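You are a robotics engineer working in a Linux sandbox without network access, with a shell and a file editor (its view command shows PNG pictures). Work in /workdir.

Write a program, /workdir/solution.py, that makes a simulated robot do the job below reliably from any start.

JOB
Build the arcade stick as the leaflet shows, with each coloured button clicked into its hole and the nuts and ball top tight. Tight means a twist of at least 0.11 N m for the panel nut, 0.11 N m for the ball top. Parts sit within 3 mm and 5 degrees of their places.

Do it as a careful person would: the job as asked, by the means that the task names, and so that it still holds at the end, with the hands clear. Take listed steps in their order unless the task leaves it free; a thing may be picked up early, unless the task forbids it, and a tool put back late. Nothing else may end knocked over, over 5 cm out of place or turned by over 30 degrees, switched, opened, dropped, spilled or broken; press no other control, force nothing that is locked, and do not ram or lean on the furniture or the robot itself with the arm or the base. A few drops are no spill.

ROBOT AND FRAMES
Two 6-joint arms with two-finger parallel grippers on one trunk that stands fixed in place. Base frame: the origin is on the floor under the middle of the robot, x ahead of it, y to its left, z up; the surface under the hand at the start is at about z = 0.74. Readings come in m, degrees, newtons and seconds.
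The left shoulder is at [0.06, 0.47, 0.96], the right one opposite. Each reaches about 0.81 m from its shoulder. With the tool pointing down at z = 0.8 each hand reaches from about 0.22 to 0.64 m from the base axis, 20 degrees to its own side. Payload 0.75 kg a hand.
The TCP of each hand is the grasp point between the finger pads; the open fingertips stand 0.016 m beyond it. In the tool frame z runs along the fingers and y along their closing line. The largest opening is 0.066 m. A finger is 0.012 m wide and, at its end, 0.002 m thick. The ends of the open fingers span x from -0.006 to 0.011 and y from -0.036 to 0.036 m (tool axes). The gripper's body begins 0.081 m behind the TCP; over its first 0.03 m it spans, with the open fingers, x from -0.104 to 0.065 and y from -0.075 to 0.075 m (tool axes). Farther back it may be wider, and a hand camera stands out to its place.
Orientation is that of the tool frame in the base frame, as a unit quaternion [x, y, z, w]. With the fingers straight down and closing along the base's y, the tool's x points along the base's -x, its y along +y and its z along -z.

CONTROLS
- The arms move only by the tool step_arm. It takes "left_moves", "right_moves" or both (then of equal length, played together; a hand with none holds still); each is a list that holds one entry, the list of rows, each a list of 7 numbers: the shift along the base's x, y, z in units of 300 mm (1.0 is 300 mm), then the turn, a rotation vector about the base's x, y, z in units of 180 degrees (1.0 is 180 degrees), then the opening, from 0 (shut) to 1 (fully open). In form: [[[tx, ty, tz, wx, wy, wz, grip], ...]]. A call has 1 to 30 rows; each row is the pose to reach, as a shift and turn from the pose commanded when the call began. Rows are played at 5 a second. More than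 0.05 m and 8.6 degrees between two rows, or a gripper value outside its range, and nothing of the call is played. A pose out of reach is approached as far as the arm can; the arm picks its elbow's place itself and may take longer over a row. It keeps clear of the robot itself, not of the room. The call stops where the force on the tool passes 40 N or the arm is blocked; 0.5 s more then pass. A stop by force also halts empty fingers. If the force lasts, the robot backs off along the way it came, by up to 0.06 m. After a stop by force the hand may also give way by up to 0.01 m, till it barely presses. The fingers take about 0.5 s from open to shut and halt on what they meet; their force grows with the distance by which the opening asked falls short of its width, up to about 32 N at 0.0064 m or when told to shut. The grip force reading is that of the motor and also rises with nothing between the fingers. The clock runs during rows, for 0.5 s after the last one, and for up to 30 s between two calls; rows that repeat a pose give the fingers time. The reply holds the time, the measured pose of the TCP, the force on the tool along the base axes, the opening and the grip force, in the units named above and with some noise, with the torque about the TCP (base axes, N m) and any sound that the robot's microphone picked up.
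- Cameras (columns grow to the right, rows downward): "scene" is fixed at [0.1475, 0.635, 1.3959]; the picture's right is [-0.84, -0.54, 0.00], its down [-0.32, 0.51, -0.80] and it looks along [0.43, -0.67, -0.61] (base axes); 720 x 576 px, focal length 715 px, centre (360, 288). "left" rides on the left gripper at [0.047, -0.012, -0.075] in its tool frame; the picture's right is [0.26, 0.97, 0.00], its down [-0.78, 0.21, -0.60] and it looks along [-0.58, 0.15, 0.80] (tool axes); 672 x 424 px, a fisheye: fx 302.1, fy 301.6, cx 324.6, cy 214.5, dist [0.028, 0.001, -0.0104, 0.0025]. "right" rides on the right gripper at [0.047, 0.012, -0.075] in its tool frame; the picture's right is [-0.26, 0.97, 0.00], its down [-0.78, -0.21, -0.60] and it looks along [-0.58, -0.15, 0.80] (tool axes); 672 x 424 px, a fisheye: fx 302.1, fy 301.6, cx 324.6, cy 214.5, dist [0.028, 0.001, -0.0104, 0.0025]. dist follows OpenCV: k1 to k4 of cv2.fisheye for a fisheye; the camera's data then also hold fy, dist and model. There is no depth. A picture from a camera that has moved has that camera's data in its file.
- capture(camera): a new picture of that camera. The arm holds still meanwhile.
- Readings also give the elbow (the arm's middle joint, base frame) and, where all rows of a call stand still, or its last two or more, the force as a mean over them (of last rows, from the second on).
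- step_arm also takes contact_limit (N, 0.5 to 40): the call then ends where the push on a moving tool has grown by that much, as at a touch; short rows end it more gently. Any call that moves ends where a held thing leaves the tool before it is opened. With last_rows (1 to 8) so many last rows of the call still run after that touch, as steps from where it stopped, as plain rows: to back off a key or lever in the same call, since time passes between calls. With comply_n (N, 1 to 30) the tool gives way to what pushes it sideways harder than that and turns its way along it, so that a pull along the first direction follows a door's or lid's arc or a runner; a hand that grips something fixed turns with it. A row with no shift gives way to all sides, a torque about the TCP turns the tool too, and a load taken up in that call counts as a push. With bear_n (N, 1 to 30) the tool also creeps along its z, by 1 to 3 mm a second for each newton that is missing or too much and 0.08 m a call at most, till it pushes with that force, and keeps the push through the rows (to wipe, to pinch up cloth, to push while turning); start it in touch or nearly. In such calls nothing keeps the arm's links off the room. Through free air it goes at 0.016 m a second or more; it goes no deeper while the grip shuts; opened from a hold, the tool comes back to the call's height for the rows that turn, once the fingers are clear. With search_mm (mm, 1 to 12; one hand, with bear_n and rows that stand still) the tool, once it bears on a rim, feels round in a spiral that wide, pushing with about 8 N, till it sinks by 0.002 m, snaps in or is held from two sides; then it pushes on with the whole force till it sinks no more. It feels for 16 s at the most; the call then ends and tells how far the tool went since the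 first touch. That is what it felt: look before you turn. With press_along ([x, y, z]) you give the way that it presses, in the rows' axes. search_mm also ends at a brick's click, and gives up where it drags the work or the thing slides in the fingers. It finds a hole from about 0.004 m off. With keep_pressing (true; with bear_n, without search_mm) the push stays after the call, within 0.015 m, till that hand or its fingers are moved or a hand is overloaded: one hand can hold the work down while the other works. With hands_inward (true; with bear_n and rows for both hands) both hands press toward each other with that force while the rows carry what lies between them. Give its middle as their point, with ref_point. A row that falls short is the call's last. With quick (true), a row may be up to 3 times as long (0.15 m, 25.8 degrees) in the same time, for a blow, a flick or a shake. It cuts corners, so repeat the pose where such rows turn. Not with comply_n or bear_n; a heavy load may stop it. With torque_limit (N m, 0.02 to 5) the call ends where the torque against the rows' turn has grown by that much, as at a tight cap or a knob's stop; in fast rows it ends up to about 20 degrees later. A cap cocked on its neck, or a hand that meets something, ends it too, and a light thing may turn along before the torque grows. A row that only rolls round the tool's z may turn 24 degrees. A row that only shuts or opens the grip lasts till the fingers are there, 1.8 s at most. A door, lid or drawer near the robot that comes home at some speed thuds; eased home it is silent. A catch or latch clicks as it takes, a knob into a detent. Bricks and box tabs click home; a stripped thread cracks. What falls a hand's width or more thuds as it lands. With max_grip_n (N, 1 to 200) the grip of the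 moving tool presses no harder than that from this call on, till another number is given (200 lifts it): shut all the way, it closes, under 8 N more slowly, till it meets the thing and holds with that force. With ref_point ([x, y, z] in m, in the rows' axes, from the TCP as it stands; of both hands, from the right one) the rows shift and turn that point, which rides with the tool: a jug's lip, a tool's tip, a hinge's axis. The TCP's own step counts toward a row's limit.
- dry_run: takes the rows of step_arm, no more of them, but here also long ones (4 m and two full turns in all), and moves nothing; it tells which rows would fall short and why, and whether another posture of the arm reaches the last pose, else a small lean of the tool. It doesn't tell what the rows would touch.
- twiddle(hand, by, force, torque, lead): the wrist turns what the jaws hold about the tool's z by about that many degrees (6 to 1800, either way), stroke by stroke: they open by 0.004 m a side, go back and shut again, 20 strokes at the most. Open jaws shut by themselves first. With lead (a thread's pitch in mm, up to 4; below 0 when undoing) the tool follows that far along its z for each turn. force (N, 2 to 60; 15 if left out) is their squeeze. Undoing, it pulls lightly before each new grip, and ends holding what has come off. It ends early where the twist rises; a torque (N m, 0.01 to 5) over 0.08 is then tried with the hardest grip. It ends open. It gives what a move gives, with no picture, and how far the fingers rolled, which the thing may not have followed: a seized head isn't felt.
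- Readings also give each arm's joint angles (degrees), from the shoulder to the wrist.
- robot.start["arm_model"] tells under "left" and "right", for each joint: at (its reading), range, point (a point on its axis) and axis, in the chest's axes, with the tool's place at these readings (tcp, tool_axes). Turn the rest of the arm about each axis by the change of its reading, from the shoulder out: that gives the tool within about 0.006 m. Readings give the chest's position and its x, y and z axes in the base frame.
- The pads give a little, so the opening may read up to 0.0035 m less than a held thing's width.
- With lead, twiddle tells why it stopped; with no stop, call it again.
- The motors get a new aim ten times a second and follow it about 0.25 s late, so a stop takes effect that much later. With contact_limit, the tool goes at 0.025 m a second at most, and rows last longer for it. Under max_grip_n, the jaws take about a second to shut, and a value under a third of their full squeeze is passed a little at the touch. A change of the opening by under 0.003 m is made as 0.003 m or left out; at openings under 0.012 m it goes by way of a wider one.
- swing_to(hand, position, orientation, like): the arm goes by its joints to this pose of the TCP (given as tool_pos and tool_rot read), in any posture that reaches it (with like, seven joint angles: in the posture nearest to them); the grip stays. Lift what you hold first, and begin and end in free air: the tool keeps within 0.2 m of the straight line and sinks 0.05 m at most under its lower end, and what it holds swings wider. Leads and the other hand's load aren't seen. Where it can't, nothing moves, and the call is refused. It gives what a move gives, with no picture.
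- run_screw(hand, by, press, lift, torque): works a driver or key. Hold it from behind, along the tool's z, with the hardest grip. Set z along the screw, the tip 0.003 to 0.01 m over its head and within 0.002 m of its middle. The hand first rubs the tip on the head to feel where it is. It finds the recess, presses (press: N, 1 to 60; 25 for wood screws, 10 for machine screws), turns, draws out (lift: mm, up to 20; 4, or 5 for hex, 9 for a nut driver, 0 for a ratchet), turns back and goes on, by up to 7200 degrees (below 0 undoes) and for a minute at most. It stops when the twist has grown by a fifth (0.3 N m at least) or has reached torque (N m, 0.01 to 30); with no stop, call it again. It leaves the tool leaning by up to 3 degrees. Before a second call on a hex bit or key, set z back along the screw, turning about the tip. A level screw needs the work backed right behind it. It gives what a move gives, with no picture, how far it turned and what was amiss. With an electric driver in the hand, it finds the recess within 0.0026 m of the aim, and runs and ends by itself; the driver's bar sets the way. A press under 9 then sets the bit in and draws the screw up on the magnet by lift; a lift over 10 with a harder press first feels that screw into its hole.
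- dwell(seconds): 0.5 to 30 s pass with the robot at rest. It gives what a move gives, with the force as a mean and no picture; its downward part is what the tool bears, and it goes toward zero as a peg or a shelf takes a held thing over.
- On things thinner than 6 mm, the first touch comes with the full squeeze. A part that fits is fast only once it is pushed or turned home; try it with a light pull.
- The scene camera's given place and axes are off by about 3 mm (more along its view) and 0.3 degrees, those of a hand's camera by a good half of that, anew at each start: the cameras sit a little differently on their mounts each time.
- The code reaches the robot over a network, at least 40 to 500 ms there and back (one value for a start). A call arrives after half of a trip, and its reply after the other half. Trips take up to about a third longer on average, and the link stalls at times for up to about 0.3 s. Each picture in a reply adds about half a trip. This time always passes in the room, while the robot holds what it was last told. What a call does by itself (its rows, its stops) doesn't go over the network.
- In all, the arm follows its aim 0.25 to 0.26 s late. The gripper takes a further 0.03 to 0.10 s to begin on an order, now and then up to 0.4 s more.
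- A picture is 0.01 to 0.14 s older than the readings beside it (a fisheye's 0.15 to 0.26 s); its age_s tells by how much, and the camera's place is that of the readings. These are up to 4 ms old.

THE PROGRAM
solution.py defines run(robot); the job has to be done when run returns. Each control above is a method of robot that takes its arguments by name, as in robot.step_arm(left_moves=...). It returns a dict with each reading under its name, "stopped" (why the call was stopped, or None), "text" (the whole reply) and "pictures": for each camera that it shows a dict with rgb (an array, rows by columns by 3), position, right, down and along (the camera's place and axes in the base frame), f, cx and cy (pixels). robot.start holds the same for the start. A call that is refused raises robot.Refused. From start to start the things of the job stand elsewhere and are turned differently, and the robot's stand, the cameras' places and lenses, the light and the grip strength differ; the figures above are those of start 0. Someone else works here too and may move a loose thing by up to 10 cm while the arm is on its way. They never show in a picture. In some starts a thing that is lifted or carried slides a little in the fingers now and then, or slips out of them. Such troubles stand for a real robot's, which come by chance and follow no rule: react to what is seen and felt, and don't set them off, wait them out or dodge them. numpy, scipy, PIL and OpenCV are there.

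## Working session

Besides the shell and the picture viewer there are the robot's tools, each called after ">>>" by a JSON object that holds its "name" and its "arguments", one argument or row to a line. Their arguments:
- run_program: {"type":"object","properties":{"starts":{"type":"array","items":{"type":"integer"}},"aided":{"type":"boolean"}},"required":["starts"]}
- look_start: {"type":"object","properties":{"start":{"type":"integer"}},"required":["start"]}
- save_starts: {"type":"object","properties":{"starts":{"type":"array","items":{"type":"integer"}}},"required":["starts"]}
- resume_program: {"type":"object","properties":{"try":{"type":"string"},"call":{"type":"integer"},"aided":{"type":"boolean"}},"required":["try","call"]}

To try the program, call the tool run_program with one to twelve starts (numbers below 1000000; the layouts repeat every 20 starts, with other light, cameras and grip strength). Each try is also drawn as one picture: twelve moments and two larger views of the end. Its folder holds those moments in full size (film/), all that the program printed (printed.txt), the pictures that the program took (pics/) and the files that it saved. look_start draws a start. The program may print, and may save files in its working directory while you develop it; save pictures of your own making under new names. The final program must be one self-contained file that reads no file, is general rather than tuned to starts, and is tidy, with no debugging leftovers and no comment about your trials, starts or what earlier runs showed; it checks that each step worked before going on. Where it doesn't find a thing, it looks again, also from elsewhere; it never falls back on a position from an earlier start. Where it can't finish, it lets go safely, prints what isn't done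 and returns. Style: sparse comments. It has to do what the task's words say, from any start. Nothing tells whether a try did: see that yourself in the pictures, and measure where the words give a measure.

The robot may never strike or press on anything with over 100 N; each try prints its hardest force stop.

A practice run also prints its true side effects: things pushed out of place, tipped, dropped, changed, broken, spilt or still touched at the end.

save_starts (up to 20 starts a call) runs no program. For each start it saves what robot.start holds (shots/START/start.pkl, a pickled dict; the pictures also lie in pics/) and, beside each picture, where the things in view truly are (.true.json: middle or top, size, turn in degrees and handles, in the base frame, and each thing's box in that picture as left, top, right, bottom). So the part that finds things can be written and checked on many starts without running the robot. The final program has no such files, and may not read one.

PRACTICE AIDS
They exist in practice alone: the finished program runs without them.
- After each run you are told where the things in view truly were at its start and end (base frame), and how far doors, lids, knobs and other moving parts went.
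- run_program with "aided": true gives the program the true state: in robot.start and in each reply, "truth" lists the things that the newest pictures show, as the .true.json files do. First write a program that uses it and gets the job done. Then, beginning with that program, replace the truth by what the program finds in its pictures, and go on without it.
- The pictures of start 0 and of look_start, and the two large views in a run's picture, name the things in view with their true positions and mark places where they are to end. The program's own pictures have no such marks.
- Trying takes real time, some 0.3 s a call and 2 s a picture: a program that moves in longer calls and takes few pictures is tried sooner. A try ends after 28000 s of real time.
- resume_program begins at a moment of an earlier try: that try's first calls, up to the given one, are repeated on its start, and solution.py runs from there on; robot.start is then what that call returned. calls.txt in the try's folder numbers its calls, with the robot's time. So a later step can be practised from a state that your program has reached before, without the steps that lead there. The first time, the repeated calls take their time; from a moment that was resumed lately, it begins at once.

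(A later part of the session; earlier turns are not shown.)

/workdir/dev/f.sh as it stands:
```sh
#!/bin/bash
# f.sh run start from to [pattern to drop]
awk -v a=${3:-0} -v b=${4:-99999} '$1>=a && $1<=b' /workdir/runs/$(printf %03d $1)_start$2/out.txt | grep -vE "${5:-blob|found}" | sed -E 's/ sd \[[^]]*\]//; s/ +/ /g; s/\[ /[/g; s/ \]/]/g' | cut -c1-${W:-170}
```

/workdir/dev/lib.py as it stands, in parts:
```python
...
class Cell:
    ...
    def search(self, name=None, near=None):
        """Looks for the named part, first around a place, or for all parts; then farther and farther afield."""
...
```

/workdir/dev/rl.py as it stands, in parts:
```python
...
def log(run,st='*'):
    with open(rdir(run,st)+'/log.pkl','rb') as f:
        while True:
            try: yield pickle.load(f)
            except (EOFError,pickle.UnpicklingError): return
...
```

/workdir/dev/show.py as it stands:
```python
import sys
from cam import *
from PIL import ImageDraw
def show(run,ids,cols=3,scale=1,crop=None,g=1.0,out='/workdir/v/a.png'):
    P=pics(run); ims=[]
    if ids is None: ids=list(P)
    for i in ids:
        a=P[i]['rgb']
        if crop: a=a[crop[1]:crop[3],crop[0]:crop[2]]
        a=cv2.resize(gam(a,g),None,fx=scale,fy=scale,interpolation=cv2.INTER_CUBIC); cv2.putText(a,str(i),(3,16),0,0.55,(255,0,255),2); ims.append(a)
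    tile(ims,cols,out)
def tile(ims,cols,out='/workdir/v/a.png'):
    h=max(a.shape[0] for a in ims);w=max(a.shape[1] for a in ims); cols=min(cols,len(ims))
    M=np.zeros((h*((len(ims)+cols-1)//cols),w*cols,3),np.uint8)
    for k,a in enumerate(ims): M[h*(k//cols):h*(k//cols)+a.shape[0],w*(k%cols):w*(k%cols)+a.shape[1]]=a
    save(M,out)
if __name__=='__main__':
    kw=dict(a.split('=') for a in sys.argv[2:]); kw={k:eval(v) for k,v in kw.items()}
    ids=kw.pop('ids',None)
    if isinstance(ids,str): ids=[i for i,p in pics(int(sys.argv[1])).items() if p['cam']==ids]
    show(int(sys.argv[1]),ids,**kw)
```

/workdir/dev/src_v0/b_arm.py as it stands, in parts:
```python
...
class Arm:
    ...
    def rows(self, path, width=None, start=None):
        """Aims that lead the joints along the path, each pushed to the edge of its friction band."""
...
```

```bash
cd /workdir/dev; W=130 ./f.sh 39 102 240 940 "settle|sink|blob|truth|stroke|look|refit|found|pull" | head -120
```

```text
242 at pick err [-0.13 -0.41 -0.05 -0.2 0.06 -0.14] -4.566193932142859e-05
243 shut width 15.4 of 17.2 22.8
260 seat 0 off 0.65 [0.2 -0.12 18.07 -0.06 -0.24 0.19]
269 sits [0.37 -0.47 -0.68 0.15 0.26 -0.05]
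269 SLOT nut [-64. -104.] clock 552.6 real 356 cpu 42 mem 382
269 PLAN nut [-115.1 -164.9 755.9] t0 s0.66 right cost 0.04 lean 0
278 at pick err [-0.57 0.31 -0.1 0.39 0.1 0.06] -0.0001002854457373692
279 shut width 21.2 of 22.0 18.4
291 seat 0 off 0.45 [-0.43 0.1 10.27 -0.44 0.04 -0.15]
294 rests [-0.52 0.38 6.63 -0.32 -0.01 -0.17]
295 turned 7 [-0.72 0.4 0.09 0.15 -0.19 0.16] [-1.5 0.3 -2.8]
301 sits [-0.41 0.86 6.58 -0.05 0.33 30.]
301 sweep right 37 0.0
381 sits [-0.3 0.96 0.72 0.06 0.05 0.]
381 SLOT nut [64. -104.] clock 963.6 real 662 cpu 49 mem 382
381 PLAN nut [-103.2 -231.1 756.2] t0 s0.74 right cost 0.46 lean 15
389 at pick err [1.04 -0.81 0.49 0.17 -0.05 -0.13] 0.0004875683726962565
390 shut width 20.9 of 22.0 17.9
398 seat 0 off 0.39 [-0.02 -0.39 11.25 -0.33 -0.01 0.2]
401 rests [-0.7 -0.24 7.23 -0.22 0.12 0.17]
402 turned 7 [-2.12 -0.03 0.08 -0.29 0.41 0.11] [-9.9 -6.9 -4.5]
408 sits [-0.84 0.51 6.63 -0.27 -0.02 95.]
408 sweep right 27 15.000000000000018
411 odd 38 39.66265171227165
461 odd 38 37.972776179583036
468 sits [-0.25 0.7 0.89 0.41 -0.05 -0.]
468 SLOT nut [-64. 104.] clock 1360.3 real 963 cpu 54 mem 382
468 PLAN nut [-106.1 -293.6 756.2] t0 s0.68 right cost 1.20 lean 35
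476 at pick err [1.88 -0.23 -0.9 -0.19 -0.22 -0.35] -0.0008993512104210621
477 shut width 20.9 of 22.0 18.1
486 seat 0 off 0.37 [-0.09 -0.36 10.23 -0.17 -0.14 -0.23]
489 rests [-0.43 0.49 6.44 0.31 0.22 0.03]
490 turned 7 [-0.15 -0.76 -0.09 0.04 0.16 -0.14] [-0.2 -0.5 -0.8]
496 sits [-0.45 0.29 6.39 -0.42 -0.24 -25.]
496 sweep left 37 0.0
566 sits [-0.22 0.73 0.68 0.35 0.1 -0.]
566 SLOT nut [64. 104.] clock 1714.2 real 1228 cpu 60 mem 382
566 STAGE nut [-61.5 -326.5 757.1] t0 s0.62 right lean 0 -> nut [-145. -20. 753.6] t0 s0.62
576 at pick err [0.31 -1.32 -0.37 -0.03 -0.02 0.18] -0.00036573320455923763
577 shut width 21.2 of 22.0 17.7
589 PLAN nut [-145.3 -19.1 753.7] t0 s0.62 left cost 0.56 lean 15
600 at pick err [-0.48 -0. -0.36 -0.04 0.01 0.05] -0.0003626063306239047
601 shut width 21.2 of 22.0 18.1
614 seat 0 off 0.51 [-0.46 0.2 11.94 -0.27 0.27 0.16]
617 rests [-0.45 0.71 6.61 -0.3 0.28 0.07]
618 turned 7 [-0.29 0.48 -0.04 0.24 0.29 0.24] [-5.5 3.7 -5.5]
623 sits [-0.49 0.78 6.5 0.06 0.28 75.]
623 sweep left 23 15.000000000000018
625 TROUBLE the left hand did not get through: out of reach
629 scene [-1.67 -4.17 -0.01 0.01 0.01 0.17] 0.7404105949295087
629 SLOT nut [64. 104.] clock 1841.5 real 1302 cpu 67 mem 382
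639 sits [-0.58 1.15 6.67 0.77 -0.24 74.83]
639 sweep left 23 15.000000000000018
677 >> step_arm stopped in row 22 (left hand): the held thing left the tool; the commanded pose is now the measured one []
677 TROUBLE the left hand did not get through: stopped in row 22 (left hand): the held thing left the tool; the commanded pose is 
681 scene [-2.06 2.22 -0.02 0. 0.01 1.47] 0.7374590443149635
681 SLOT nut [64. 104.] clock 2094.3 real 1515 cpu 70 mem 382
681 PLAN nut [61.4 101.1 815.6] t1 s0.62 left cost 0.42 lean 20
691 PLAN nut [56.8 105. 811.1] t0 s0.65 left cost 0.40 lean 20
699 at pick err [0.53 -0. -0.6 -0.28 -0.06 0.03] -0.000597672510536329
700 shut width 20.9 of 22.0 18.0
705 TROUBLE the nut sits fast
708 scene [-0.86 0.57 -0.02 0. 0.01 0.54] 0.7171331859300641
708 SLOT nut [64. 104.] clock 2154.6 real 1554 cpu 72 mem 382
718 sits [-0.54 0.94 2.1 0.46 0.28 -2.7]
718 sweep left 27 15.000000000000018
754 >> step_arm stopped in row 30 (left hand): the held thing left the tool; the commanded pose is now the measured one []
754 TROUBLE the left hand did not get through: stopped in row 30 (left hand): the held thing left the tool; the commanded pose is 
758 scene [-1.01 1.03 -0.02 0. 0.01 0.61] 0.7345765506717561
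758 SLOT nut [64. 104.] clock 2423.4 real 1798 cpu 75 mem 382
768 sits [-0.45 0.98 0.74 0.28 0.38 -3.31]
768 sweep left 29 15.000000000000018
806 >> step_arm stopped in row 30 (left hand): the held thing left the tool; the commanded pose is now the measured one []
806 TROUBLE the left hand did not get through: stopped in row 30 (left hand): the held thing left the tool; the commanded pose is 
810 scene [-0.98 1.17 -0.02 0. 0.01 0.78] 0.7310666158336538
810 SLOT nut [64. 104.] clock 2612.5 real 1935 cpu 78 mem 382
810 PLAN nut [52.9 107.7 809.6] t0 s0.65 left cost 0.37 lean 20
819 at pick err [-0.39 -0.5 -1.03 0.2 0.01 -0.13] -0.001032051308320736
820 shut width 20.9 of 22.0 17.6
825 TROUBLE the nut sits fast
828 scene [-1.32 0.58 -0.02 0. 0.01 0.7] 0.7228831221077959
828 SLOT nut [64. 104.] clock 2648.9 real 1954 cpu 79 mem 382
838 sits [-0.54 1.05 0.74 0.65 0.2 -4.82]
838 sweep left 29 9.999999999999975
884 >> step_arm stopped in row 29 (left hand): the held thing left the tool; the commanded pose is now the measured one []
884 TROUBLE the left hand did not get through: stopped in row 29 (left hand): the held thing left the tool; the commanded pose is 
888 scene [-0.74 1. -0.02 0.01 0.01 0.48] 0.73276734266277
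888 SLOT nut [64. 104.] clock 2870.2 real 2104 cpu 81 mem 382
898 sits [-0.49 1.04 0.84 0.78 -0.21 -5.3]
898 sweep left 31 9.999999999999975
930 >> step_arm stopped in row 3 (left hand): the held thing left the tool; the commanded pose is now the measured one []
930 TROUBLE the left hand did not get through: stopped in row 3 (left hand): the held thing left the tool; the commanded pose is n
934 scene [0.33 0.75 -0.01 0. 0.01 0.21] 0.7238055599637035
934 END ['nut', 'blue button', 'red button', 'yellow button', 'white button', 'white button', 'yellow button', 'blue button', 'red
```

```bash
cd /workdir/dev; W=130 ./f.sh 39 102 620 810 "settle|sink|blob|truth|look|refit|found|pull" | grep -E "stroke|>>" | head -120; python3 - <<'E'
from rl import *
for t,n,kw in log(39,102):
    if t=='call' and n in (625,677,754,806): print(n,kw['reply']['text'][:900]); print(np.array(kw['kw']['left_moves'][0])[:,-1], {k:v for k,v in kw['kw'].items() if k!='left_moves'})
E
```

```text
647 stroke 0.31 [0.66 -0.84 1.06] [-3. 1.68 -6.32 0.43 0.11 0.33] [-2.18 0.04 -4.91] 0.12 0
649 stroke 0.61 [-0.33 -1.39 0.34] [-3.35 0.91 -4.03 0.15 0.06 -0.18] [2.75 -2.77 -0.92] 0.02 0
651 stroke 0.92 [1.14 -0.48 -0.19] [-3.73 2.18 -8.36 0.59 0.53 0.32] [-1.42 -0.08 -0.36] 0.14 0
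653 stroke 1.22 [0.94 0.03 -0.08] [-3.92 0.94 -5.71 0.62 0.17 -0.04] [1.13 -1.54 -1.75] 0.05 0
655 stroke 1.53 [0.57 -0.41 0.52] [-3.14 0.69 -5.77 0.21 0.07 0.02] [-1.93 -0.1 -3.91] 0.09 0
657 stroke 1.83 [1.45 0.61 -0.45] [-2.87 -0. -4.68 -0.06 -0.27 -0.22] [7.39 -4.88 2.1] -0.04 0
659 stroke 2.14 [0.26 -0.2 -0.15] [-2.79 -1.03 -5.56 -0.18 -0.28 -0.21] [5.52 -4.67 -0.04] 0.04 0
661 stroke 2.44 [0.45 -1.46 7.08] [-4.95 1.39 -10.29 0.79 0.41 -0.21] [-1.47 0.17 -6.15] 0.01 0
663 stroke 2.75 [1.05 -0.65 -2.37] [-4.33 -2.77 -2.43 0.01 -0.31 -0.55] [2.73 -3.69 -1.28] -0.02 0
665 stroke 3.06 [0.26 -0.81 -2.03] [-3. -1.61 -3.78 -0.03 -0.48 0.02] [6.17 -4.81 -0.25] 0.03 0
667 stroke 3.36 [2.03 -0.87 5.28] [-2.27 1.04 -6.24 -0.03 0.29 0.2] [4.19 -2.69 -0.79] -0.01 0
669 stroke 3.67 [1.15 -1.06 1.89] [-4.35 2.05 -5.83 0.45 0.51 -0.25] [4.27 -3.65 -4.] 0.02 0
671 stroke 3.97 [0.47 -0.14 -2.1] [-6.81 -4.28 -2.08 0.15 0.24 -0.42] [0.51 -2.46 -3.24] -0.00 0
673 stroke 4.28 [1.23 -0.16 -2.28] [-6.09 -1.56 -5.4 0.37 0.5 -0.29] [-0.11 -1.21 -5.11] 0.02 0
675 stroke 4.58 [-0.06 -1.15 -0.07] [-7.6 -3.13 -7.39 0.58 0.5 -0.55] [0.54 -2.45 -2.03] -0.12 0
677 >> step_arm stopped in row 22 (left hand): the held thing left the tool; the commanded pose is now the measured one []
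724 stroke 0.36 [0.57 0.31 2.31] [-1.39 1.73 -5.75 0.22 0.06 0.08] [-2.04 0.46 -3.7] 0.07 0
726 stroke 0.72 [0.45 -1.27 1.17] [-1.98 2.43 -7.3 0.42 0.42 0.25] [-2.1 0.19 -4.77] 0.14 0
728 stroke 1.08 [0.25 0.17 0.68] [-2.2 1.11 -5.26 0.27 0.28 0.11] [-1.72 0.22 -2.91] 0.09 0
730 stroke 1.44 [0.55 -0.3 0.8] [-1.67 0.99 -3.76 0.25 -0.25 0.2] [-2.3 0.07 -3.64] 0.13 0
732 stroke 1.81 [0.11 0.19 0.56] [-2.8 -1.96 -1.1 -0.11 -0.1 -0.09] [-1.33 -0.88 -1.64] 0.11 0
734 stroke 2.17 [0.02 -0.45 -0.33] [-2.44 -2.16 -0.89 -0.34 -0.05 0.33] [0.74 -1.98 -0.14] 0.24 0
736 stroke 2.53 [0.97 -0.17 -0.18] [-2.24 -1.84 -2.42 -0.32 -0.02 0.] [1.29 -2.66 -0.95] 0.02 0
738 stroke 2.89 [0.13 -0.36 -0.02] [-2.71 -2.25 -2.63 -0.14 0.1 0.42] [1.66 -2.61 -0.62] 0.16 0
740 stroke 3.25 [-0.18 -0.62 0.66] [-2.27 -1.94 -2.68 -0.47 0.09 0.2] [4.77 -3.88 2.57] 0.08 0
742 stroke 3.61 [0.3 -0.52 -0.01] [-2.63 -1.63 -1.93 -0.24 0.24 0.25] [2.41 -2.43 -0.73] 0.08 0
744 stroke 3.97 [0.57 -0. -0.04] [-2.14 -2.12 -2.14 -0.16 -0.17 0.27] [0.37 -1.71 -3.4] 0.22 0
746 stroke 4.33 [0.96 -0.25 -0.73] [-3.11 -1.72 -2.22 0.13 0.15 0.31] [0.19 -2.01 -3.43] 0.19 0
748 stroke 4.69 [0.16 -0.6 0.08] [-2.59 -1.43 -2.77 -0.04 -0.29 0.11] [0.53 -2.01 -3.62] 0.13 0
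750 stroke 5.06 [1.26 0.38 3.12] [-4.01 -3.45 -2.41 0.07 -0.28 -0.59] [-1.27 -1.18 -3.9] -0.05 0
752 stroke 5.42 [0.49 -0.07 -0.73] [-4.79 -4.61 -1.58 -0.1 0.09 -0.25] [-0.63 -1.8 -2.39] 0.06 0
754 >> step_arm stopped in row 30 (left hand): the held thing left the tool; the commanded pose is now the measured one []
779 stroke 0.39 [-0.55 -1.66 0.83] [1.33 2.31 -0.53 -0.42 -0.08 0.5] [5.05 -3.37 5.04] 0.13 0
783 stroke 0.78 [1.1 -0.29 -0.22] [0.02 0.75 0.72 -0.12 -0.27 0.12] [-0.01 -1.15 -0.51] 0.14 0
787 stroke 1.17 [0.64 -0.91 -0.03] [-0.8 -1.48 0.43 -0.31 -0.25 0.34] [0.87 -1.84 -1.12] 0.16 0
791 stroke 1.56 [1.11 -1.37 0.69] [-0.58 -2.13 0.07 -0.4 -0.37 0.37] [2.31 -2.44 -0.19] 0.14 0
795 stroke 1.94 [0.87 -0.37 2.13] [-1.82 -2.41 -0.27 -0.38 -0.27 -0.18] [-0.11 -1.98 -2.26] 0.00 0
799 stroke 2.33 [0.53 -0.37 -0.68] [-2.92 -3.5 -0.56 -0.54 -0.11 -0.7] [0.3 -2.24 -3.] -0.01 0
803 stroke 2.72 [1.69 0.09 0.71] [-4.82 -8.1 0.45 -0.79 -0.51 -1.18] [6.53 -6.43 1.23] -0.21 0
806 >> step_arm stopped in row 30 (left hand): the held thing left the tool; the commanded pose is now the measured one []
625 clock: 1833.0
left_tool_pos: [0.5579, 0.1018, 0.8747]
left_tool_rot: [0.711, 0.683, -0.139, 0.09]
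left_wrist_force: [-2.1, 0.9, 0.4]
left_ft_torque: [-0.08, -0.09, -0.01]
left_gripper_width: 0.031
left_grasp_force: 0.1
left_joint angles: [30.7, 67.8, 0.0, 13.5, 18.1, 92.7, -59.8]
left_elbow: [0.3182, 0.3172, 1.018]
left hand out of reach, approached as far as the arm can: row 12 (row 12: the arm is stretched; short by 0.012 m and 0.0 degrees)
right_tool_pos: [0.3643, -0.4207, 0.9793]
right_tool_rot: [-0.074, 0.997, 0.01, 0.008]
right_wrist_force: [-0.3, 0.0, -0.5]
right_ft_torque: [0.0, 0.02, -0.01]
right_gripper_width: 0.027
right_grasp_force: 0.0
right_joint angles: [8.5, -8.0, 0.0, 114.7, 1.1, 72.3, -0.3]
right_elbow: [0.0772, -0.4669, 1.265]
left joints allow a turn about the tool's z of: [110.0, -230.0]
chest position: [0.0, -0.0001, 0.9597]
chest axes: [[1.0, 0.0, 0.0], [0.0, 1.0, 
[0.47 0.47 0.47 0.47 0.47 0.47 0.47 0.47 0.47 0.47 0.47 0.47 0.47 0.47 0.47 0.47] {}
677 clock: 2085.1
left_tool_pos: [0.5652, 0.0861, 0.8377]
left_tool_rot: [0.622, 0.765, -0.133, 0.096]
left_wrist_force: [-5.5, 3.1, 0.0]
left_ft_torque: [-0.06, -0.15, 0.04]
left_gripper_width: 0.0
left_grasp_force: 8.3
left_joint angles: [32.1, 69.0, 0.0, 18.1, 16.5, 83.8, -46.6]
left_elbow: [0.315, 0.31, 1.012]
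right_tool_pos: [0.364, -0.4206, 0.9796]
right_tool_rot: [-0.074, 0.997, 0.01, 0.008]
right_wrist_force: [0.1, 0.2, 0.6]
right_ft_torque: [-0.02, 0.03, 0.0]
right_gripper_width: 0.027
right_grasp_force: 0.1
right_joint angles: [8.5, -8.0, 0.0, 114.7, 1.1, 72.3, -0.3]
right_elbow: [0.0772, -0.4669, 1.265]
left joints allow a turn about the tool's z of: [130.0, -220.0]
chest position: [0.0, -0.0001, 0.9597]
chest axes: [[1.0, 0.0, 0.0], [0.0, 1.0, 0.0], [0.0, 0.0, 1.0]]
stopped in row 22 (left hand): the held thing left the tool; the commanded pose is now the measured one
[0. 0. 0. 0. 0. 0. 0. 0. 0. 0. 0. 0. 0. 0. 0. 0. 0. 0. 0. 0. 0. 0. 0. 0. 0. 0.] {'max_grip_n': 20}
754 clock: 2414.1
left_tool_pos: [0.5476, 0.0894, 0.8403]
left_tool_rot: [0.779, 0.6, -0.158, 0.095]
left_wrist_force: [-2.8, 1.2, 1.9]
left_mean force: [1.17, -4.3, 1.05]
left_ft_torque: [-0.03, -0.12, 0.08]
left_gripper_width: 0.0
left_grasp_force: 17.7
left_joint angles: [31.4, 70.8, 0.0, 14.5, 20.8, 90.8, -72.5]
left_elbow: [0.3191, 0.3119, 1.0019]
right_tool_pos: [0.364, -0.4206, 0.9796]
right_tool_rot: [-0.074, 0.997, 0.01, 0.008]
right_wrist_force: [0.0, 0.0, 0.4]
right_mean force: [-0.09, 0.29, 0.36]
right_ft_torque: [0.03, 0.01, -0.01]
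right_gripper_width: 0.027
right_grasp_force: 0.2
right_joint angles: [8.5, -8.0, 0.0, 114.7, 1.1, 72.3, -0.3]
right_elbow: [0.0772, -0.4669, 1.265]
left joints allow a turn about the tool's z of: [100.0, -240.0]
chest position: [0.0, -0.0001, 0.9597]
chest axes: [[1.0, 0.0, 0.0], [0.0, 1.0, 0.0], [0.0, 0.0, 1.0]]
stopped in row 30 (left hand): the he
[0. 0. 0. 0. 0. 0. 0. 0. 0. 0. 0. 0. 0. 0. 0. 0. 0. 0. 0. 0. 0. 0. 0. 0. 0. 0. 0. 0. 0. 0.] {'max_grip_n': 20}
806 clock: 2603.5
left_tool_pos: [0.5435, 0.0903, 0.8385]
left_tool_rot: [0.804, 0.565, -0.158, 0.093]
left_wrist_force: [-4.2, 2.5, 0.1]
left_ft_torque: [-0.08, -0.14, 0.04]
left_gripper_width: 0.0
left_grasp_force: 9.0
left_joint angles: [31.5, 70.1, 0.0, 16.3, 20.8, 90.9, -77.5]
left_elbow: [0.318, 0.3117, 1.0061]
right_tool_pos: [0.364, -0.4206, 0.9796]
right_tool_rot: [-0.074, 0.997, 0.01, 0.008]
right_wrist_force: [-0.1, 0.1, 0.1]
right_ft_torque: [-0.01, -0.01, 0.01]
right_gripper_width: 0.027
right_grasp_force: 0.0
right_joint angles: [8.5, -8.0, 0.0, 114.7, 1.1, 72.3, -0.3]
right_elbow: [0.0772, -0.4669, 1.265]
left joints allow a turn about the tool's z of: [90.0, -250.0]
chest position: [0.0, -0.0001, 0.9597]
chest axes: [[1.0, 0.0, 0.0], [0.0, 1.0, 0.0], [0.0, 0.0, 1.0]]
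stopped in row 30 (left hand): the held thing left the tool; the commanded pose is now the measured one
[0. 0. 0. 0. 0. 0. 0. 0. 0. 0. 0. 0. 0. 0. 0. 0. 0. 0. 0. 0. 0. 0. 0. 0. 0. 0. 0. 0. 0. 0.] {'max_grip_n': 20}
```

```bash
cd /workdir/dev; cat > t84.py <<'E'
import re,sys,glob,numpy as np
np.set_printoptions(precision=1,suppress=True,linewidth=200)
for d in sorted(glob.glob(f'/workdir/runs/0{sys.argv[1]}_start*')):
    print(d[-8:]); cur=None; last=None; rows=[]; k=0
    for l in open(d+'/out.txt'):
        w=l.split()
        if len(w)<2: continue
        if w[1]=='sweep': cur=(w[0],w[2][0],w[3],round(float(w[4]))); rows=[]
        elif w[1]=='stroke':
            v=[np.array(x.split(),float) for x in re.findall(r'\[([^]]*)\]',l)]; rows.append(np.r_[v[0],v[1][:3],float(w[-2]),float(w[2])])
        elif w[1]=='truth':
            m=re.search(r"\('top panel', \[([^]]*)\], ([-\d.]+)",l)
            if m:
                p=np.r_[np.array(m.group(1).split(','),float)[:2]*1e3,float(m.group(2))]
                if cur and rows and k<int(sys.argv[2]):
                    r=np.array(rows); k+=1; print('  ',cur,'n',len(r),'turns',r[-1,7],'miss',r[:,:3].mean(0),'end first',r[:3,3:6].mean(0),'last',r[-3:,3:6].mean(0),'creep',p-last,'tw %.2f..%.2f'%(np.median(r[:len(r)//2+1,6]),r[-1,6]))
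                cur=None; last=p
E
python3 t84.py 39 5
```

```text
start100
start101
   ('333', 'r', '37', 0) n 13 turns 6.5 miss [-0.2  0.1 -0.1] end first [-0.7  0.9 -0.4] last [0.  0.3 0.3] creep [ 0. -1.  0.] tw 0.07..0.26
   ('434', 'r', '21', 30) n 24 turns 6.67 miss [ 0.  0. -0.] end first [ 0.9 -0.2 -0.5] last [ 2.  -1.4 -0.2] creep [-2. -2. -1.] tw 0.05..0.20
   ('525', 'l', '37', 0) n 16 turns 8.0 miss [-0.  -0.   0.1] end first [-0.1  0.5 -0.5] last [-0.8 -0.1 -0.5] creep [ 0. -1.  0.] tw 0.07..0.22
   ('658', 'l', '21', 20) n 24 turns 6.67 miss [0.  0.  0.1] end first [-0.4 -0.9 -1. ] last [0.6 0.1 0.6] creep [-1.  1.  1.] tw 0.03..0.35
start102
   ('301', 'r', '37', 0) n 16 turns 8.0 miss [-0.1 -0.2 -0.1] end first [-1.   0.8 -0.7] last [ 1.  -0.9  0.6] creep [ 0.  1. -1.] tw 0.09..0.24
   ('408', 'r', '27', 15) n 21 turns 7.58 miss [-0.1 -0.1 -0.5] end first [ 1.5 -0.7  0.7] last [-0.2 -0.2 -0.2] creep [ 0. -3.  0.] tw 0.02..0.19
   ('496', 'l', '37', 0) n 13 turns 6.5 miss [-0.3  0.3 -0.3] end first [-1.8 -0.9  0. ] last [-2.2 -1.4 -0.7] creep [-1. -1.  1.] tw 0.13..0.34
   ('639', 'l', '23', 15) n 15 turns 4.58 miss [ 0.8 -0.6  0.4] end first [-3.4  1.6 -6.2] last [-6.8 -3.  -5. ] creep [-1.  3.  2.] tw 0.04..-0.12
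   ('718', 'l', '27', 15) n 15 turns 5.42 miss [ 0.4 -0.2  0.5] end first [-1.9  1.8 -6.1] last [-3.8 -3.2 -2.3] creep [-1.  1.  1.] tw 0.12..0.06
start104
   ('368', 'r', '37', 0) n 16 turns 8.0 miss [0.  0.1 0.2] end first [-0.9  0.5 -0.8] last [-0.3 -0.6 -0.3] creep [-1.  0.  0.] tw 0.00..0.12
   ('474', 'r', '19', 25) n 26 turns 6.5 miss [0.1 0.  0.1] end first [ 0.5 -0.3 -1.4] last [ 0.2 -0.4  0. ] creep [ 0. -2.  0.] tw 0.01..0.17
   ('577', 'l', '37', 0) n 13 turns 6.5 miss [-0.2  0.1 -0.3] end first [ 0.   0.  -0.5] last [-1.4 -1.2 -0.5] creep [-1.  0.  0.] tw 0.03..0.26
   ('730', 'l', '23', 25) n 22 turns 6.72 miss [ 0.1 -0.2  0.3] end first [-0.3  0.2 -2.6] last [ 0.3 -1.3  0.8] creep [-1.  0.  1.] tw 0.04..0.23
start105
   ('427', 'r', '37', 0) n 13 turns 6.5 miss [ 0.1 -0.   0.1] end first [-1.5  1.7 -0.3] last [-0.4  1.3 -0.3] creep [-1.  1. -1.] tw 0.07..0.28
   ('531', 'r', '21', 25) n 15 turns 4.17 miss [ 0.  0. -0.] end first [ 1.1 -1.  -0.7] last [ 3.3 -6.8 -1.5] creep [-6. -9. -3.] tw -0.01..-0.07
start106
   ('304', 'r', '37', 0) n 14 turns 7.0 miss [-0.1  0.3  0. ] end first [-2.6  2.9 -0.9] last [-1.3  2.2 -0.4] creep [-1.  1. -1.] tw 0.10..0.27
   ('407', 'r', '23', 15) n 22 turns 6.72 miss [0.1 0.1 0.2] end first [ 1.1 -0.1 -1.2] last [ 0.8 -0.8 -0.1] creep [ 0. -3.  0.] tw 0.03..0.32
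   ('511', 'l', '37', 0) n 16 turns 8.0 miss [ 0.1  0.1 -0.2] end first [-1.5 -0.6 -0.8] last [-1.5 -0.4 -0.6] creep [-2. -1.  1.] tw 0.02..0.17
   ('660', 'l', '23', 20) n 22 turns 6.72 miss [ 0.  -0.   0.2] end first [ 0.  -0.3 -0.6] last [1.7 1.8 0.3] creep [0. 0. 0.] tw 0.04..0.32
start109
   ('283', 'r', '37', 0) n 13 turns 6.5 miss [-0.1  0.1 -0.1] end first [-0.3  1.  -0.5] last [ 0.1  0.1 -0.6] creep [0. 0. 0.] tw 0.08..0.19
   ('408', 'r', '37', 10) n 13 turns 6.5 miss [ 0.1 -0.   0. ] end first [ 1.6  0.3 -0.8] last [ 1.   1.4 -0.7] creep [ 0. -2.  0.] tw 0.03..0.33
   ('512', 'l', '37', 0) n 13 turns 6.5 miss [-0.2  0.2  0. ] end first [-1.1 -0.6 -0.4] last [-2.1 -0.9 -1. ] creep [-3. -1.  1.] tw 0.03..0.24
   ('719', 'l', '27', 15) n 18 turns 6.5 miss [-0.1  0.  -0.1] end first [ 2.4 -1.6  2.3] last [ 2.5 -0.2  2.1] creep [-2.  1.  0.] tw 0.04..0.18
start113
   ('436', 'r', '37', 0) n 16 turns 8.0 miss [ 0.1  0.1 -0. ] end first [-1.   1.5 -0.6] last [-0.9  1.3 -0.5] creep [-1.  1.  0.] tw 0.10..0.30
   ('557', 'r', '21', 25) n 9 turns 2.5 miss [0.1 0.  0.2] end first [ 1.  -2.4 -3.1] last [ 3.8 -6.1 -2.8] creep [-5. -5. -3.] tw -0.02..-0.14
   ('1242', 'r', '25', 20) n 24 turns 8.0 miss [0.1 0.2 0.2] end first [-1.5  0.7 -1.8] last [ 1.  -0.1 -1. ] creep [ 0. -1.  0.] tw 0.09..0.18
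```

```bash
cd /workdir/dev; W=140 ./f.sh 39 113 555 760 "settle|sink|blob|truth|pull" | head -100
```

```text
557 look right [34.59 -87.9 865.2] innov [2.57 2.12 0.45 -0.1 -0.26 0.89] n 331 sh 0.66 
557 refit nut [-1.2 -0.38 1.74 -0.29 -0.61 0.] n 47 sh 0.77 -> [38.44 -85.22 810.44]
557 sits [-1.13 -0.41 7.44 -0.09 -0.68 -35.]
557 sweep right 21 25.000000000000004
560 look right [35.15 -85.35 854.21] innov [1.51 1.77 -0.59 -0.22 0.19 0.51] n 157 sh 0.89 
565 stroke 0.28 [-0.07 0.23 0.44] [-0.44 -2.01 -5.74 0.12 0.43 -0.44] [-4.35 -4.95 -0.26] -0.02 0
567 stroke 0.56 [0.33 0.3 0.03] [1.46 -2.37 -1.12 0.2 0.21 -0.45] [-6.51 -6.08 0.11] -0.05 0
569 stroke 0.83 [0.93 -0.08 -0.36] [2.07 -2.8 -2.59 0.16 0.5 -0.64] [-5.84 -5.72 0.07] -0.07 0
571 stroke 1.11 [-0.16 0.73 -0.25] [2.39 -2.54 -0.69 0.08 0.03 -0.38] [-5.69 -6.02 -0.1] -0.02 0
573 stroke 1.39 [-0.54 0.46 1.01] [2.95 -2.87 -1.31 0.23 0.35 -0.3] [-5.3 -5.44 0.04] 0.02 0
575 stroke 1.67 [-0.46 -0.08 -0.6] [1.59 -3.56 -5.71 0.05 0.55 -0.46] [-4.46 -5.03 0.01] 0.00 0
577 stroke 1.94 [-0.01 0.49 0.48] [1.74 -3.79 -3.82 -0. 0.3 -0.41] [-7.25 -7.16 0.19] -0.00 0
579 stroke 2.22 [0.25 -0.18 1.1] [3.73 -5.39 -3.11 0.14 0.3 -0.67] [-5.05 -6.23 -0.22] -0.09 0
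581 stroke 2.50 [0.69 -1.73 -0.24] [5.95 -9.15 -1.49 -0.02 0.3 -1.32] [-5.08 -7.11 -0.08] -0.14 0
583 >> step_arm stopped in row 1 (right hand): the held thing left the tool; the commanded pose is now the measured one []
583 TROUBLE the right hand did not get through: stopped in row 1 (right hand): the held thing left the tool; the commanded pose is now the m
587 scene [-4.59 -5.92 -0.01 0.01 -0. -3.02] 0.7452176272185703
587 SLOT nut [64. -104.] clock 1464.2 real 1000 cpu 92 mem 381
590 look right [19.91 -83.74 872.29] innov [0.32 -0.82 -0.45 -0.12 0.28 -0.03] n 157 sh 0.78 
593 look right [20.58 -98.85 874.97] innov [0.06 0.17 1.25 -0.44 -0.01 0.04] n 460 sh 0.66 
597 look right [37.19 -103.07 870.95] innov [0.2 -0.09 -0.15 -0.03 0.1 -0.13] n 365 sh 0.69 
597 refit nut [-2.86 -1.2 -0.13 0.02 -0.24 0.] n 125 sh 0.10 -> [35.6 -86.41 810.31]
597 TROUBLE the nut does not sit right
600 scene [-0.02 -0.06 -0.01 0.01 -0. -0.01] 0.7456323186710389
600 SLOT nut [64. -104.] clock 1498.6 real 1015 cpu 93 mem 381
603 look left [-61.51 86.25 909.76] innov [-0.5 -0.81 -0.9 -0.1 -0.22 0.07] n 424 sh 0.77 
606 look left [6.25 102.55 899.87] innov [-0.04 0.13 0.24 0.16 -0.06 -0.04] n 291 sh 0.82 
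611 look right [-92.67 -123.9 917.78] innov [-0.07 0.03 -0.26 0.09 0.07 -0.01] n 580 sh 0.56 
614 look right [-50.63 -74.08 909.59] innov [-0.43 -0.13 -0.54 -0.13 -0.27 -0.1] n 504 sh 0.69 
617 look right [27.82 -232.39 915.26] innov [-0.3 0.51 -0.4 -0.06 -0.05 0.15] n 316 sh 0.58 
620 look right [15.19 -86.37 904.63] innov [-0.55 -0.6 -0. 0.33 -0.31 0.36] n 359 sh 0.66 
623 scene [-0.01 -0.04 -0.01 0.01 -0. -0.02] 0.7388427098776721
626 look left [91.34 315.27 812.61] innov [0.03 0.88 0.61 0.04 0.01 0.1] n 99 sh 0.90 
629 look left [115.06 341.53 826.71] innov [-1.27 0.91 1.7 0.14 -0.46 -0.09] n 161 sh 0.90 
633 look left [104.64 352.97 818.74] innov [0.49 0.7 -0.16 0.06 -0. 0.05] n 52 sh 0.99 
636 look left [18.47 181.74 826.93] innov [-0.15 -0.44 -0.27 0.06 0.05 -0.03] n 202 sh 0.81 
640 look left [45.63 194.04 836.17] innov [0.21 -1.13 -0.17 0.09 0.1 -0.14] n 450 sh 0.78 
644 look left [45.46 229.56 823.11] innov [-0.18 -0.48 0.6 -0.06 -0.01 0.04] n 175 sh 0.84 
649 look right [-80.91 -41.82 883.13] innov [-0. -0.07 0.34 -0.22 -0.04 -0.04] n 418 sh 0.67 
652 look right [-48.37 -51.73 891.58] innov [-0.07 -0.27 0.23 0.12 0.14 -0.07] n 424 sh 0.76 
656 look right [-41.52 -81.26 882.9] innov [0.11 -0.34 0.04 -0. -0.05 0.22] n 503 sh 0.56 
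661 look left [67.32 240.63 822.05] innov [-0.05 0.36 0.39 0.01 -0.05 0.12] n 128 sh 0.84 
665 look left [87.35 261.24 830.26] innov [-0.22 -0.71 0.19 0.1 -0.17 -0.01] n 273 sh 0.79 
669 look left [90.95 292.68 820.39] innov [0.18 -0.16 0.1 -0.02 -0.01 0.02] n 70 sh 0.98 
672 look left [14.79 271.65 827.18] innov [-0.09 0.25 0.11 0. -0.06 0.12] n 148 sh 0.91 
676 look left [46.38 287.47 834.01] innov [0.9 -0.09 0.59 -0.07 -0.2 0.11] n 221 sh 0.83 
680 look left [35.99 322.58 825.77] innov [-0.45 1.08 0.09 -0.19 0.02 -0.02] n 128 sh 0.92 
683 look left [-105.47 256.32 905.19] innov [-0.43 -0.46 -0.01 -0.02 -0.03 0.04] n 177 sh 0.73 
686 look left [-245.46 119.95 912.77] innov [0.77 1.05 -0.07 -0.11 0.02 0.01] n 456 sh 0.68 
689 look left [-242.36 23.84 909.63] innov [0.16 0.88 -0.56 -0.19 -0.03 -0.18] n 419 sh 0.68 
692 look left [-222.93 5.12 878.13] innov [1.53 0.43 -1. -0.1 -0.04 -0.12] n 400 sh 0.69 
697 look right [-248. -32.92 888.41] innov [1.75 -0.9 -1.44 0.15 -0.23 0.26] n 425 sh 0.55 
700 look right [-229.49 -37.68 916.26] innov [-0.2 -0.21 0.81 -0.04 0.1 -0.04] n 445 sh 0.63 
703 look right [-226.82 -116.09 895.81] innov [-0.77 -1.52 0.42 0.28 0.07 0.1] n 385 sh 0.65 
706 look right [-200.15 -174.87 918.3] innov [-0.26 -0.61 -0.59 0.15 -0.06 0.08] n 565 sh 0.53 
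709 look right [-92.2 -123.54 916.14] innov [-0.63 -0.56 0.54 -0.14 0.27 -0.02] n 581 sh 0.57 
712 look right [-91.58 -252.67 914.67] innov [3.14 0.3 0.14 -0.09 0.38 0.34] n 200 sh 0.51 
715 look right [-160.55 -314.78 889.56] innov [-0.84 0.91 0.34 -0.18 0.04 -0.08] n 439 sh 0.60 
718 look right [-201.47 -320.66 916.28] innov [-0.54 0.4 -1.57 -0.1 -0.08 -0.05] n 223 sh 0.65 
721 look right [-212.45 -345.23 895.78] innov [-0.06 0.13 0.57 -0.06 -0.1 -0.04] n 78 sh 0.82 
724 look right [-93.3 -378.83 915.81] innov [-1.19 0.21 0.78 -0.02 -0.13 -0.01] n 115 sh 0.71 
727 look right [-98.78 -399.46 895.84] innov [-0.45 0.62 -0.27 -0.07 -0.01 0.18] n 146 sh 0.68 
730 look right [36.77 -368.2 915.46] innov [-0.05 -0.86 1.09 0.28 0.02 0.11] n 84 sh 0.77 
733 look right [26.07 -229.61 915.45] innov [0.14 0.7 -0.1 -0.07 -0.08 -0.02] n 317 sh 0.59 
736 look right [-68.73 -237.57 888.83] innov [-0.19 0.5 -0.2 -0.02 -0.11 0.04] n 231 sh 0.48 
739 scene [-0.01 -0.05 -0.01 0.01 -0. -0.01] 0.7385185444613229
742 look left [-167.08 187.23 830.88] innov [-1.02 0.4 0.88 -0.05 0.25 -0.17] n 157 sh 0.78 
745 look left [-131.18 190.36 840.03] innov [0.02 0.42 0.39 0.09 -0.03 0.02] n 119 sh 0.98 
749 look left [-126.76 229.36 831.92] innov [-0.17 -1.05 0.16 -0.03 0.2 0.04] n 355 sh 0.67 
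752 look left [19.08 181.69 824.8] innov [0.43 -0.47 0.01 0.03 -0. -0.01] n 198 sh 0.83 
756 look left [47.7 192.75 837.32] innov [0.03 -0.31 -0.39 0.05 0.08 0.] n 455 sh 0.77 
760 look left [48.46 229.19 825.79] innov [-0.29 -0.42 0.05 0.08 -0.01 0.08] n 169 sh 0.85 
```

```bash
cd /workdir/dev; W=120 ./f.sh 39 113 600 4200 "settle|sink|truth|pull|look|stroke|refit|scene|blob|at pick|shut" | head -90; tail -12 /workdir/runs/039_start113/out.txt | cut -c1-200
```

```text
600 SLOT nut [64. -104.] clock 1498.6 real 1015 cpu 93 mem 381
781 found nut [175.6 264.2 755.3] t91 s0.43
781 PLAN nut [-133. -299.5 757.2] t0 s0.69 right cost 0.64 lean 20
805 seat 0 off 0.77 [-0.61 -0.47 16.39 0.29 -0.43 0.08]
813 seat 0 off 0.84 [-0.48 -0.69 15.67 -0.29 0.22 0.22]
821 seat 0 off 1.39 [-0.62 -1.25 15.05 -0.21 0.28 0.17]
822 rests [0.07 -0.55 14.92 -0.02 0.13 0.17]
823 turned 7 [-0.81 -0.33 0.66 0.1 -0.08 -0.08] [-1.7 -0.2 -0.9]
826 blocked [-1. 0.21 26.46 -0.04 0.41 -0.1]
835 seat 1 off 1.69 [-1.02 1.36 17.03 0.37 -0.96 0.26]
843 seat 1 off 1.13 [-0.41 -1.06 15.94 -0.05 0.09 0.]
851 seat 1 off 2.60 [-2.29 1.24 12.29 -0.31 0.13 -0.13]
852 rests [-2.1 1.49 11.97 -0.22 0.16 -0.15]
853 turned 7 [-1.72 0.1 0.37 0.08 -0.06 0.06] [-2.3 -2.5 -4.2]
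859 sits [0.61 1.22 15.86 0.55 -1.02 -30.]
869 sits [-0.8 0.13 17.57 0.34 -1.28 -30.]
869 TROUBLE the nut does not sit right
872 SLOT nut [64. -104.] clock 2139.9 real 1381 cpu 144 mem 381
1204 PLAN nut [67.4 -376.2 745.5] t0 s0.57 right cost 0.46 lean 20
1222 seat 0 off 4.19 [3.19 2.71 29.2 0.3 -0.69 -0.33]
1223 seat 0 off 5.54 [3.95 3.88 25.07 1.1 -1.07 -0.23]
1224 seat 0 off 4.10 [3.07 2.71 24.96 1.04 -1.08 -0.15]
1225 rests [3.16 2.85 24.85 1.11 -1.09 -0.18]
1226 turned 7 [-0.51 -0.22 0.75 -0.09 -0.11 0.19] [-3.2 -1.2 0.2]
1232 sits [-2.6 -1.5 -0.89 -0.19 -0.72 80.]
1242 sits [-0.76 0.23 -6.55 -0.01 -0.07 80.]
1242 sweep right 25 19.999999999999993
1306 sits [-0.56 0.4 1.63 0.17 -0.08 -0.]
1306 SLOT nut [-64. 104.] clock 3424.6 real 2199 cpu 241 mem 506
1666 TROUBLE the nut cannot be brought to its place
1669 SLOT nut [-64. 104.] clock 4378.7 real 2620 cpu 341 mem 506
1975 found nut [171.5 262.4 745.9] t88 s0.43
2019 found nut [170.4 259.7 746.8] t94 s0.43
2019 TROUBLE the nut cannot be brought to its place
2022 SLOT nut [-64. 104.] clock 5321.7 real 3100 cpu 450 mem 506
2372 found nut [161.4 257.7 752.5] t108 s0.44
2372 TROUBLE the nut cannot be brought to its place
2375 SLOT nut [-64. 104.] clock 6249.2 real 3560 cpu 548 mem 506
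2724 found nut [161.9 257.2 750.4] t106 s0.43
2724 TROUBLE the nut cannot be brought to its place
2727 SLOT nut [64. 104.] clock 7176.9 real 3958 cpu 644 mem 510
3047 found nut [-203.3 290.6 749.7] t106 s0.42
3058 TROUBLE the nut cannot be brought to its place
3061 SLOT nut [64. 104.] clock 8058.6 real 4344 cpu 748 mem 510
3236 odd 58 34.28875234226532
3248 found nut [-165.2 59.1 749.3] t125 s0.42
3252 odd 57 63.28742205640506
3260 TROUBLE the nut cannot be brought to its place
3263 SLOT nut [64. 104.] clock 8598.4 real 4567 cpu 814 mem 510
3450 odd 58 35.465524744940865
3465 found nut [175.4 263.7 755.7] t90 s0.43
3476 found nut [176.4 266.1 747.] t72 s0.46
3476 TROUBLE the nut cannot be brought to its place
3479 SLOT nut [64. 104.] clock 9161.7 real 4781 cpu 873 mem 510
3490 TROUBLE the nut cannot be brought to its place
3493 SLOT nut [-64. 104.] clock 9216.0 real 4808 cpu 884 mem 510
3528 odd 56 30.204173625247858
3844 TROUBLE the nut cannot be brought to its place
3847 SLOT nut [-64. 104.] clock 10150.2 real 5211 cpu 987 mem 510
3900 found nut [162.2 247.6 745.6] t122 s0.46
3971 odd 58 34.48328147178009
4162 found nut [176.7 261.5 754.2] t88 s0.43
4171 found nut [161.8 247. 744.1] t115 s0.55
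4171 TROUBLE the nut cannot be brought to its place
4174 SLOT nut [-64. 104.] clock 10993.8 real 5611 cpu 1090 mem 510
4184 found nut [171.4 247.2 740.9] t113 s0.55
4184 TROUBLE the nut cannot be brought to its place
4187 SLOT nut [-64. 104.] clock 11031.0 real 5633 cpu 1100 mem 510
4187 CRASH Traceback (most recent call last):
    fits = polish(part, views, known, spread(3, 3)), recognise([part.kind], part.middle, views, known, True)
                                                     ~~~~~~~~~^^^^^^^^^^^^^^^^^^^^^^^^^^^^^^^^^^^^^^^^^^^^^^
  File "solution.py", line 1267, in recognise
    views = kinds and best_views(views, place, Thing(None, SHAPES[kinds[0]], frame()).size, known)
                      ~~~~~~~~~~^^^^^^^^^^^^^^^^^^^^^^^^^^^^^^^^^^^^^^^^^^^^^^^^^^^^^^^^^^^^^^^^^^
  File "solution.py", line 1201, in best_views
    while len(chosen) < count and worth.max() > 1.0:
                                  ~~~~~~~~~^^
    return umr_maximum(a, axis, None, out, keepdims, initial, where)
ValueError: zero-size array to reduction operation maximum which has no identity
```

```bash
cd /workdir/dev; W=120 ./f.sh 39 113 620 860 "settle|sink|truth|pull|look|stroke|refit|scene|at pick|shut" | grep blob | grep -E "blob \[(2|3|4)[0-9]\. -(8|9|7|10)[0-9]\." | head; W=120 ./f.sh 39 105 520 1500 "settle|sink|truth|pull|look|stroke|refit|scene|blob|at pick|shut|seat|turned" | head -60
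```

```text
739 blob [21. -86. 815.] blue 
739 blob [21. -86. 815.] blue 
524 rests [0.34 0.59 7.56 0.09 -0.17 0.15]
531 sits [-1.3 0.02 7.18 -0.13 -0.53 -35.]
531 sweep right 21 25.000000000000004
534 odd 49 51.60566760002065
567 >> step_arm stopped in row 19 (right hand): the held thing left the tool; the commanded pose is now the measured one
567 TROUBLE the right hand did not get through: stopped in row 19 (right hand): the held thing left the tool; the comman
571 SLOT nut [64. -104.] clock 1511.8 real 1079 cpu 176 mem 583
581 TROUBLE the nut does not sit right
584 SLOT nut [64. -104.] clock 1547.1 real 1093 cpu 179 mem 583
601 odd 41 125.13431437911456
716 odd 43 51.73999308928523
853 odd 42 82.4762487243861
876 found nut [144.8 -280.9 751.3] t92 s0.46
876 PLAN nut [-57.3 -328.3 756.5] t0 s0.57 right cost 0.06 lean 0
908 rests [0.53 0.05 4.07 -0.04 0.05 0.15]
912 blocked [0.55 0.43 15.69 0.18 -0.09 0.05]
934 rests [0.22 -0.02 3.76 0.07 -0.09 0.25]
938 blocked [-0.5 0.47 15.24 0.25 -0.12 0.18]
944 rests [0.28 -0.26 3.13 -0.7 -0.14 0.14]
949 blocked [0.41 0.88 14.71 0.58 0.02 0.1]
957 rests [0.88 0.25 3.01 -0.44 -0.12 -0.09]
961 blocked [-0.45 0.2 15.92 0.18 0.16 -0.09]
967 rests [-0.4 -1.68 2.32 -0.5 0.05 0.09]
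971 blocked [0.23 0.57 13.57 0.35 0.03 0.21]
976 rests [1.16 -1.05 3.67 -0.15 0.05 -0.02]
980 blocked [0.55 -0.7 15.75 -0.07 0.13 -0.28]
987 rests [-0.55 0.57 2.48 -0.09 0.02 -0.01]
991 blocked [0.23 0.68 14.32 0.36 -0. 0.18]
996 rests [-0.36 -1.74 2.86 -0.05 0.1 0.17]
1000 blocked [0.08 -0.13 15.29 0.63 -0.16 0.13]
1009 rests [0.89 0.11 3.35 -0.36 -0.02 -0.22]
1013 blocked [0.31 -0.63 15.26 0.38 -0.1 -0.19]
1013 TROUBLE the nut does not go into its place
1025 SLOT nut [64. -104.] clock 2529.6 real 1576 cpu 268 mem 583
1025 PLAN nut [-118.5 -199.2 753.6] t0 s0.57 right cost 0.09 lean 0
1050 rests [-0.15 -0.82 3.01 -0.06 0.03 -0.34]
1054 blocked [-1.19 -0.8 13.42 -0.34 0.59 -0.22]
1060 rests [0.44 -0.14 4.18 0.02 0.15 0.14]
1064 blocked [-1.16 -0.66 14.19 -0.26 0.51 -0.18]
1075 rests [0.98 -0.32 3.16 0. -0.08 -0.29]
1079 blocked [-0.39 0.05 14.68 -0.12 0.26 -0.19]
1085 rests [0.75 0.56 3.51 -0.25 0.04 -0.21]
1089 blocked [0.04 -0.11 13.22 0.02 0.18 -0.12]
1096 rests [-0.21 -0.48 3.06 -0.08 -0.11 0.34]
1100 blocked [-0.21 -0.16 12.04 0.14 0.18 0.01]
1105 rests [1.21 0.05 4.09 0.19 -0.07 -0.04]
1109 blocked [-1.32 -2.08 12.55 -0.61 0.59 0.]
1115 rests [0.11 0.77 3.58 0.28 -0.38 -0.16]
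1119 blocked [-1.38 -0.39 13.53 -0.43 0.53 -0.04]
1127 rests [-0.58 -1.34 3.51 0.1 -0.26 -0.02]
1131 blocked [-0.13 -1.1 15.28 -0.26 0.43 -0.05]
1137 rests [1.24 0.93 3.86 0.13 -0.19 0.06]
1141 blocked [0.4 0.1 15.57 0.04 0.22 -0.]
1141 TROUBLE the nut does not go into its place
1154 SLOT nut [-64. 104.] clock 2742.6 real 1723 cpu 281 mem 583
1154 PLAN nut [-118.2 -198.8 753.6] t0 s0.57 right cost 0.76 lean 20
1163 TROUBLE the nut cannot be set down the way it is held
1176 SLOT nut [-64. 104.] clock 2782.2 real 1748 cpu 285 mem 583
1176 PLAN nut [-116.9 -201.6 753.7] t0 s0.57 right cost 0.81 lean 20
1212 rests [0.65 0.57 4.12 0.26 -0.4 -0.08]
```

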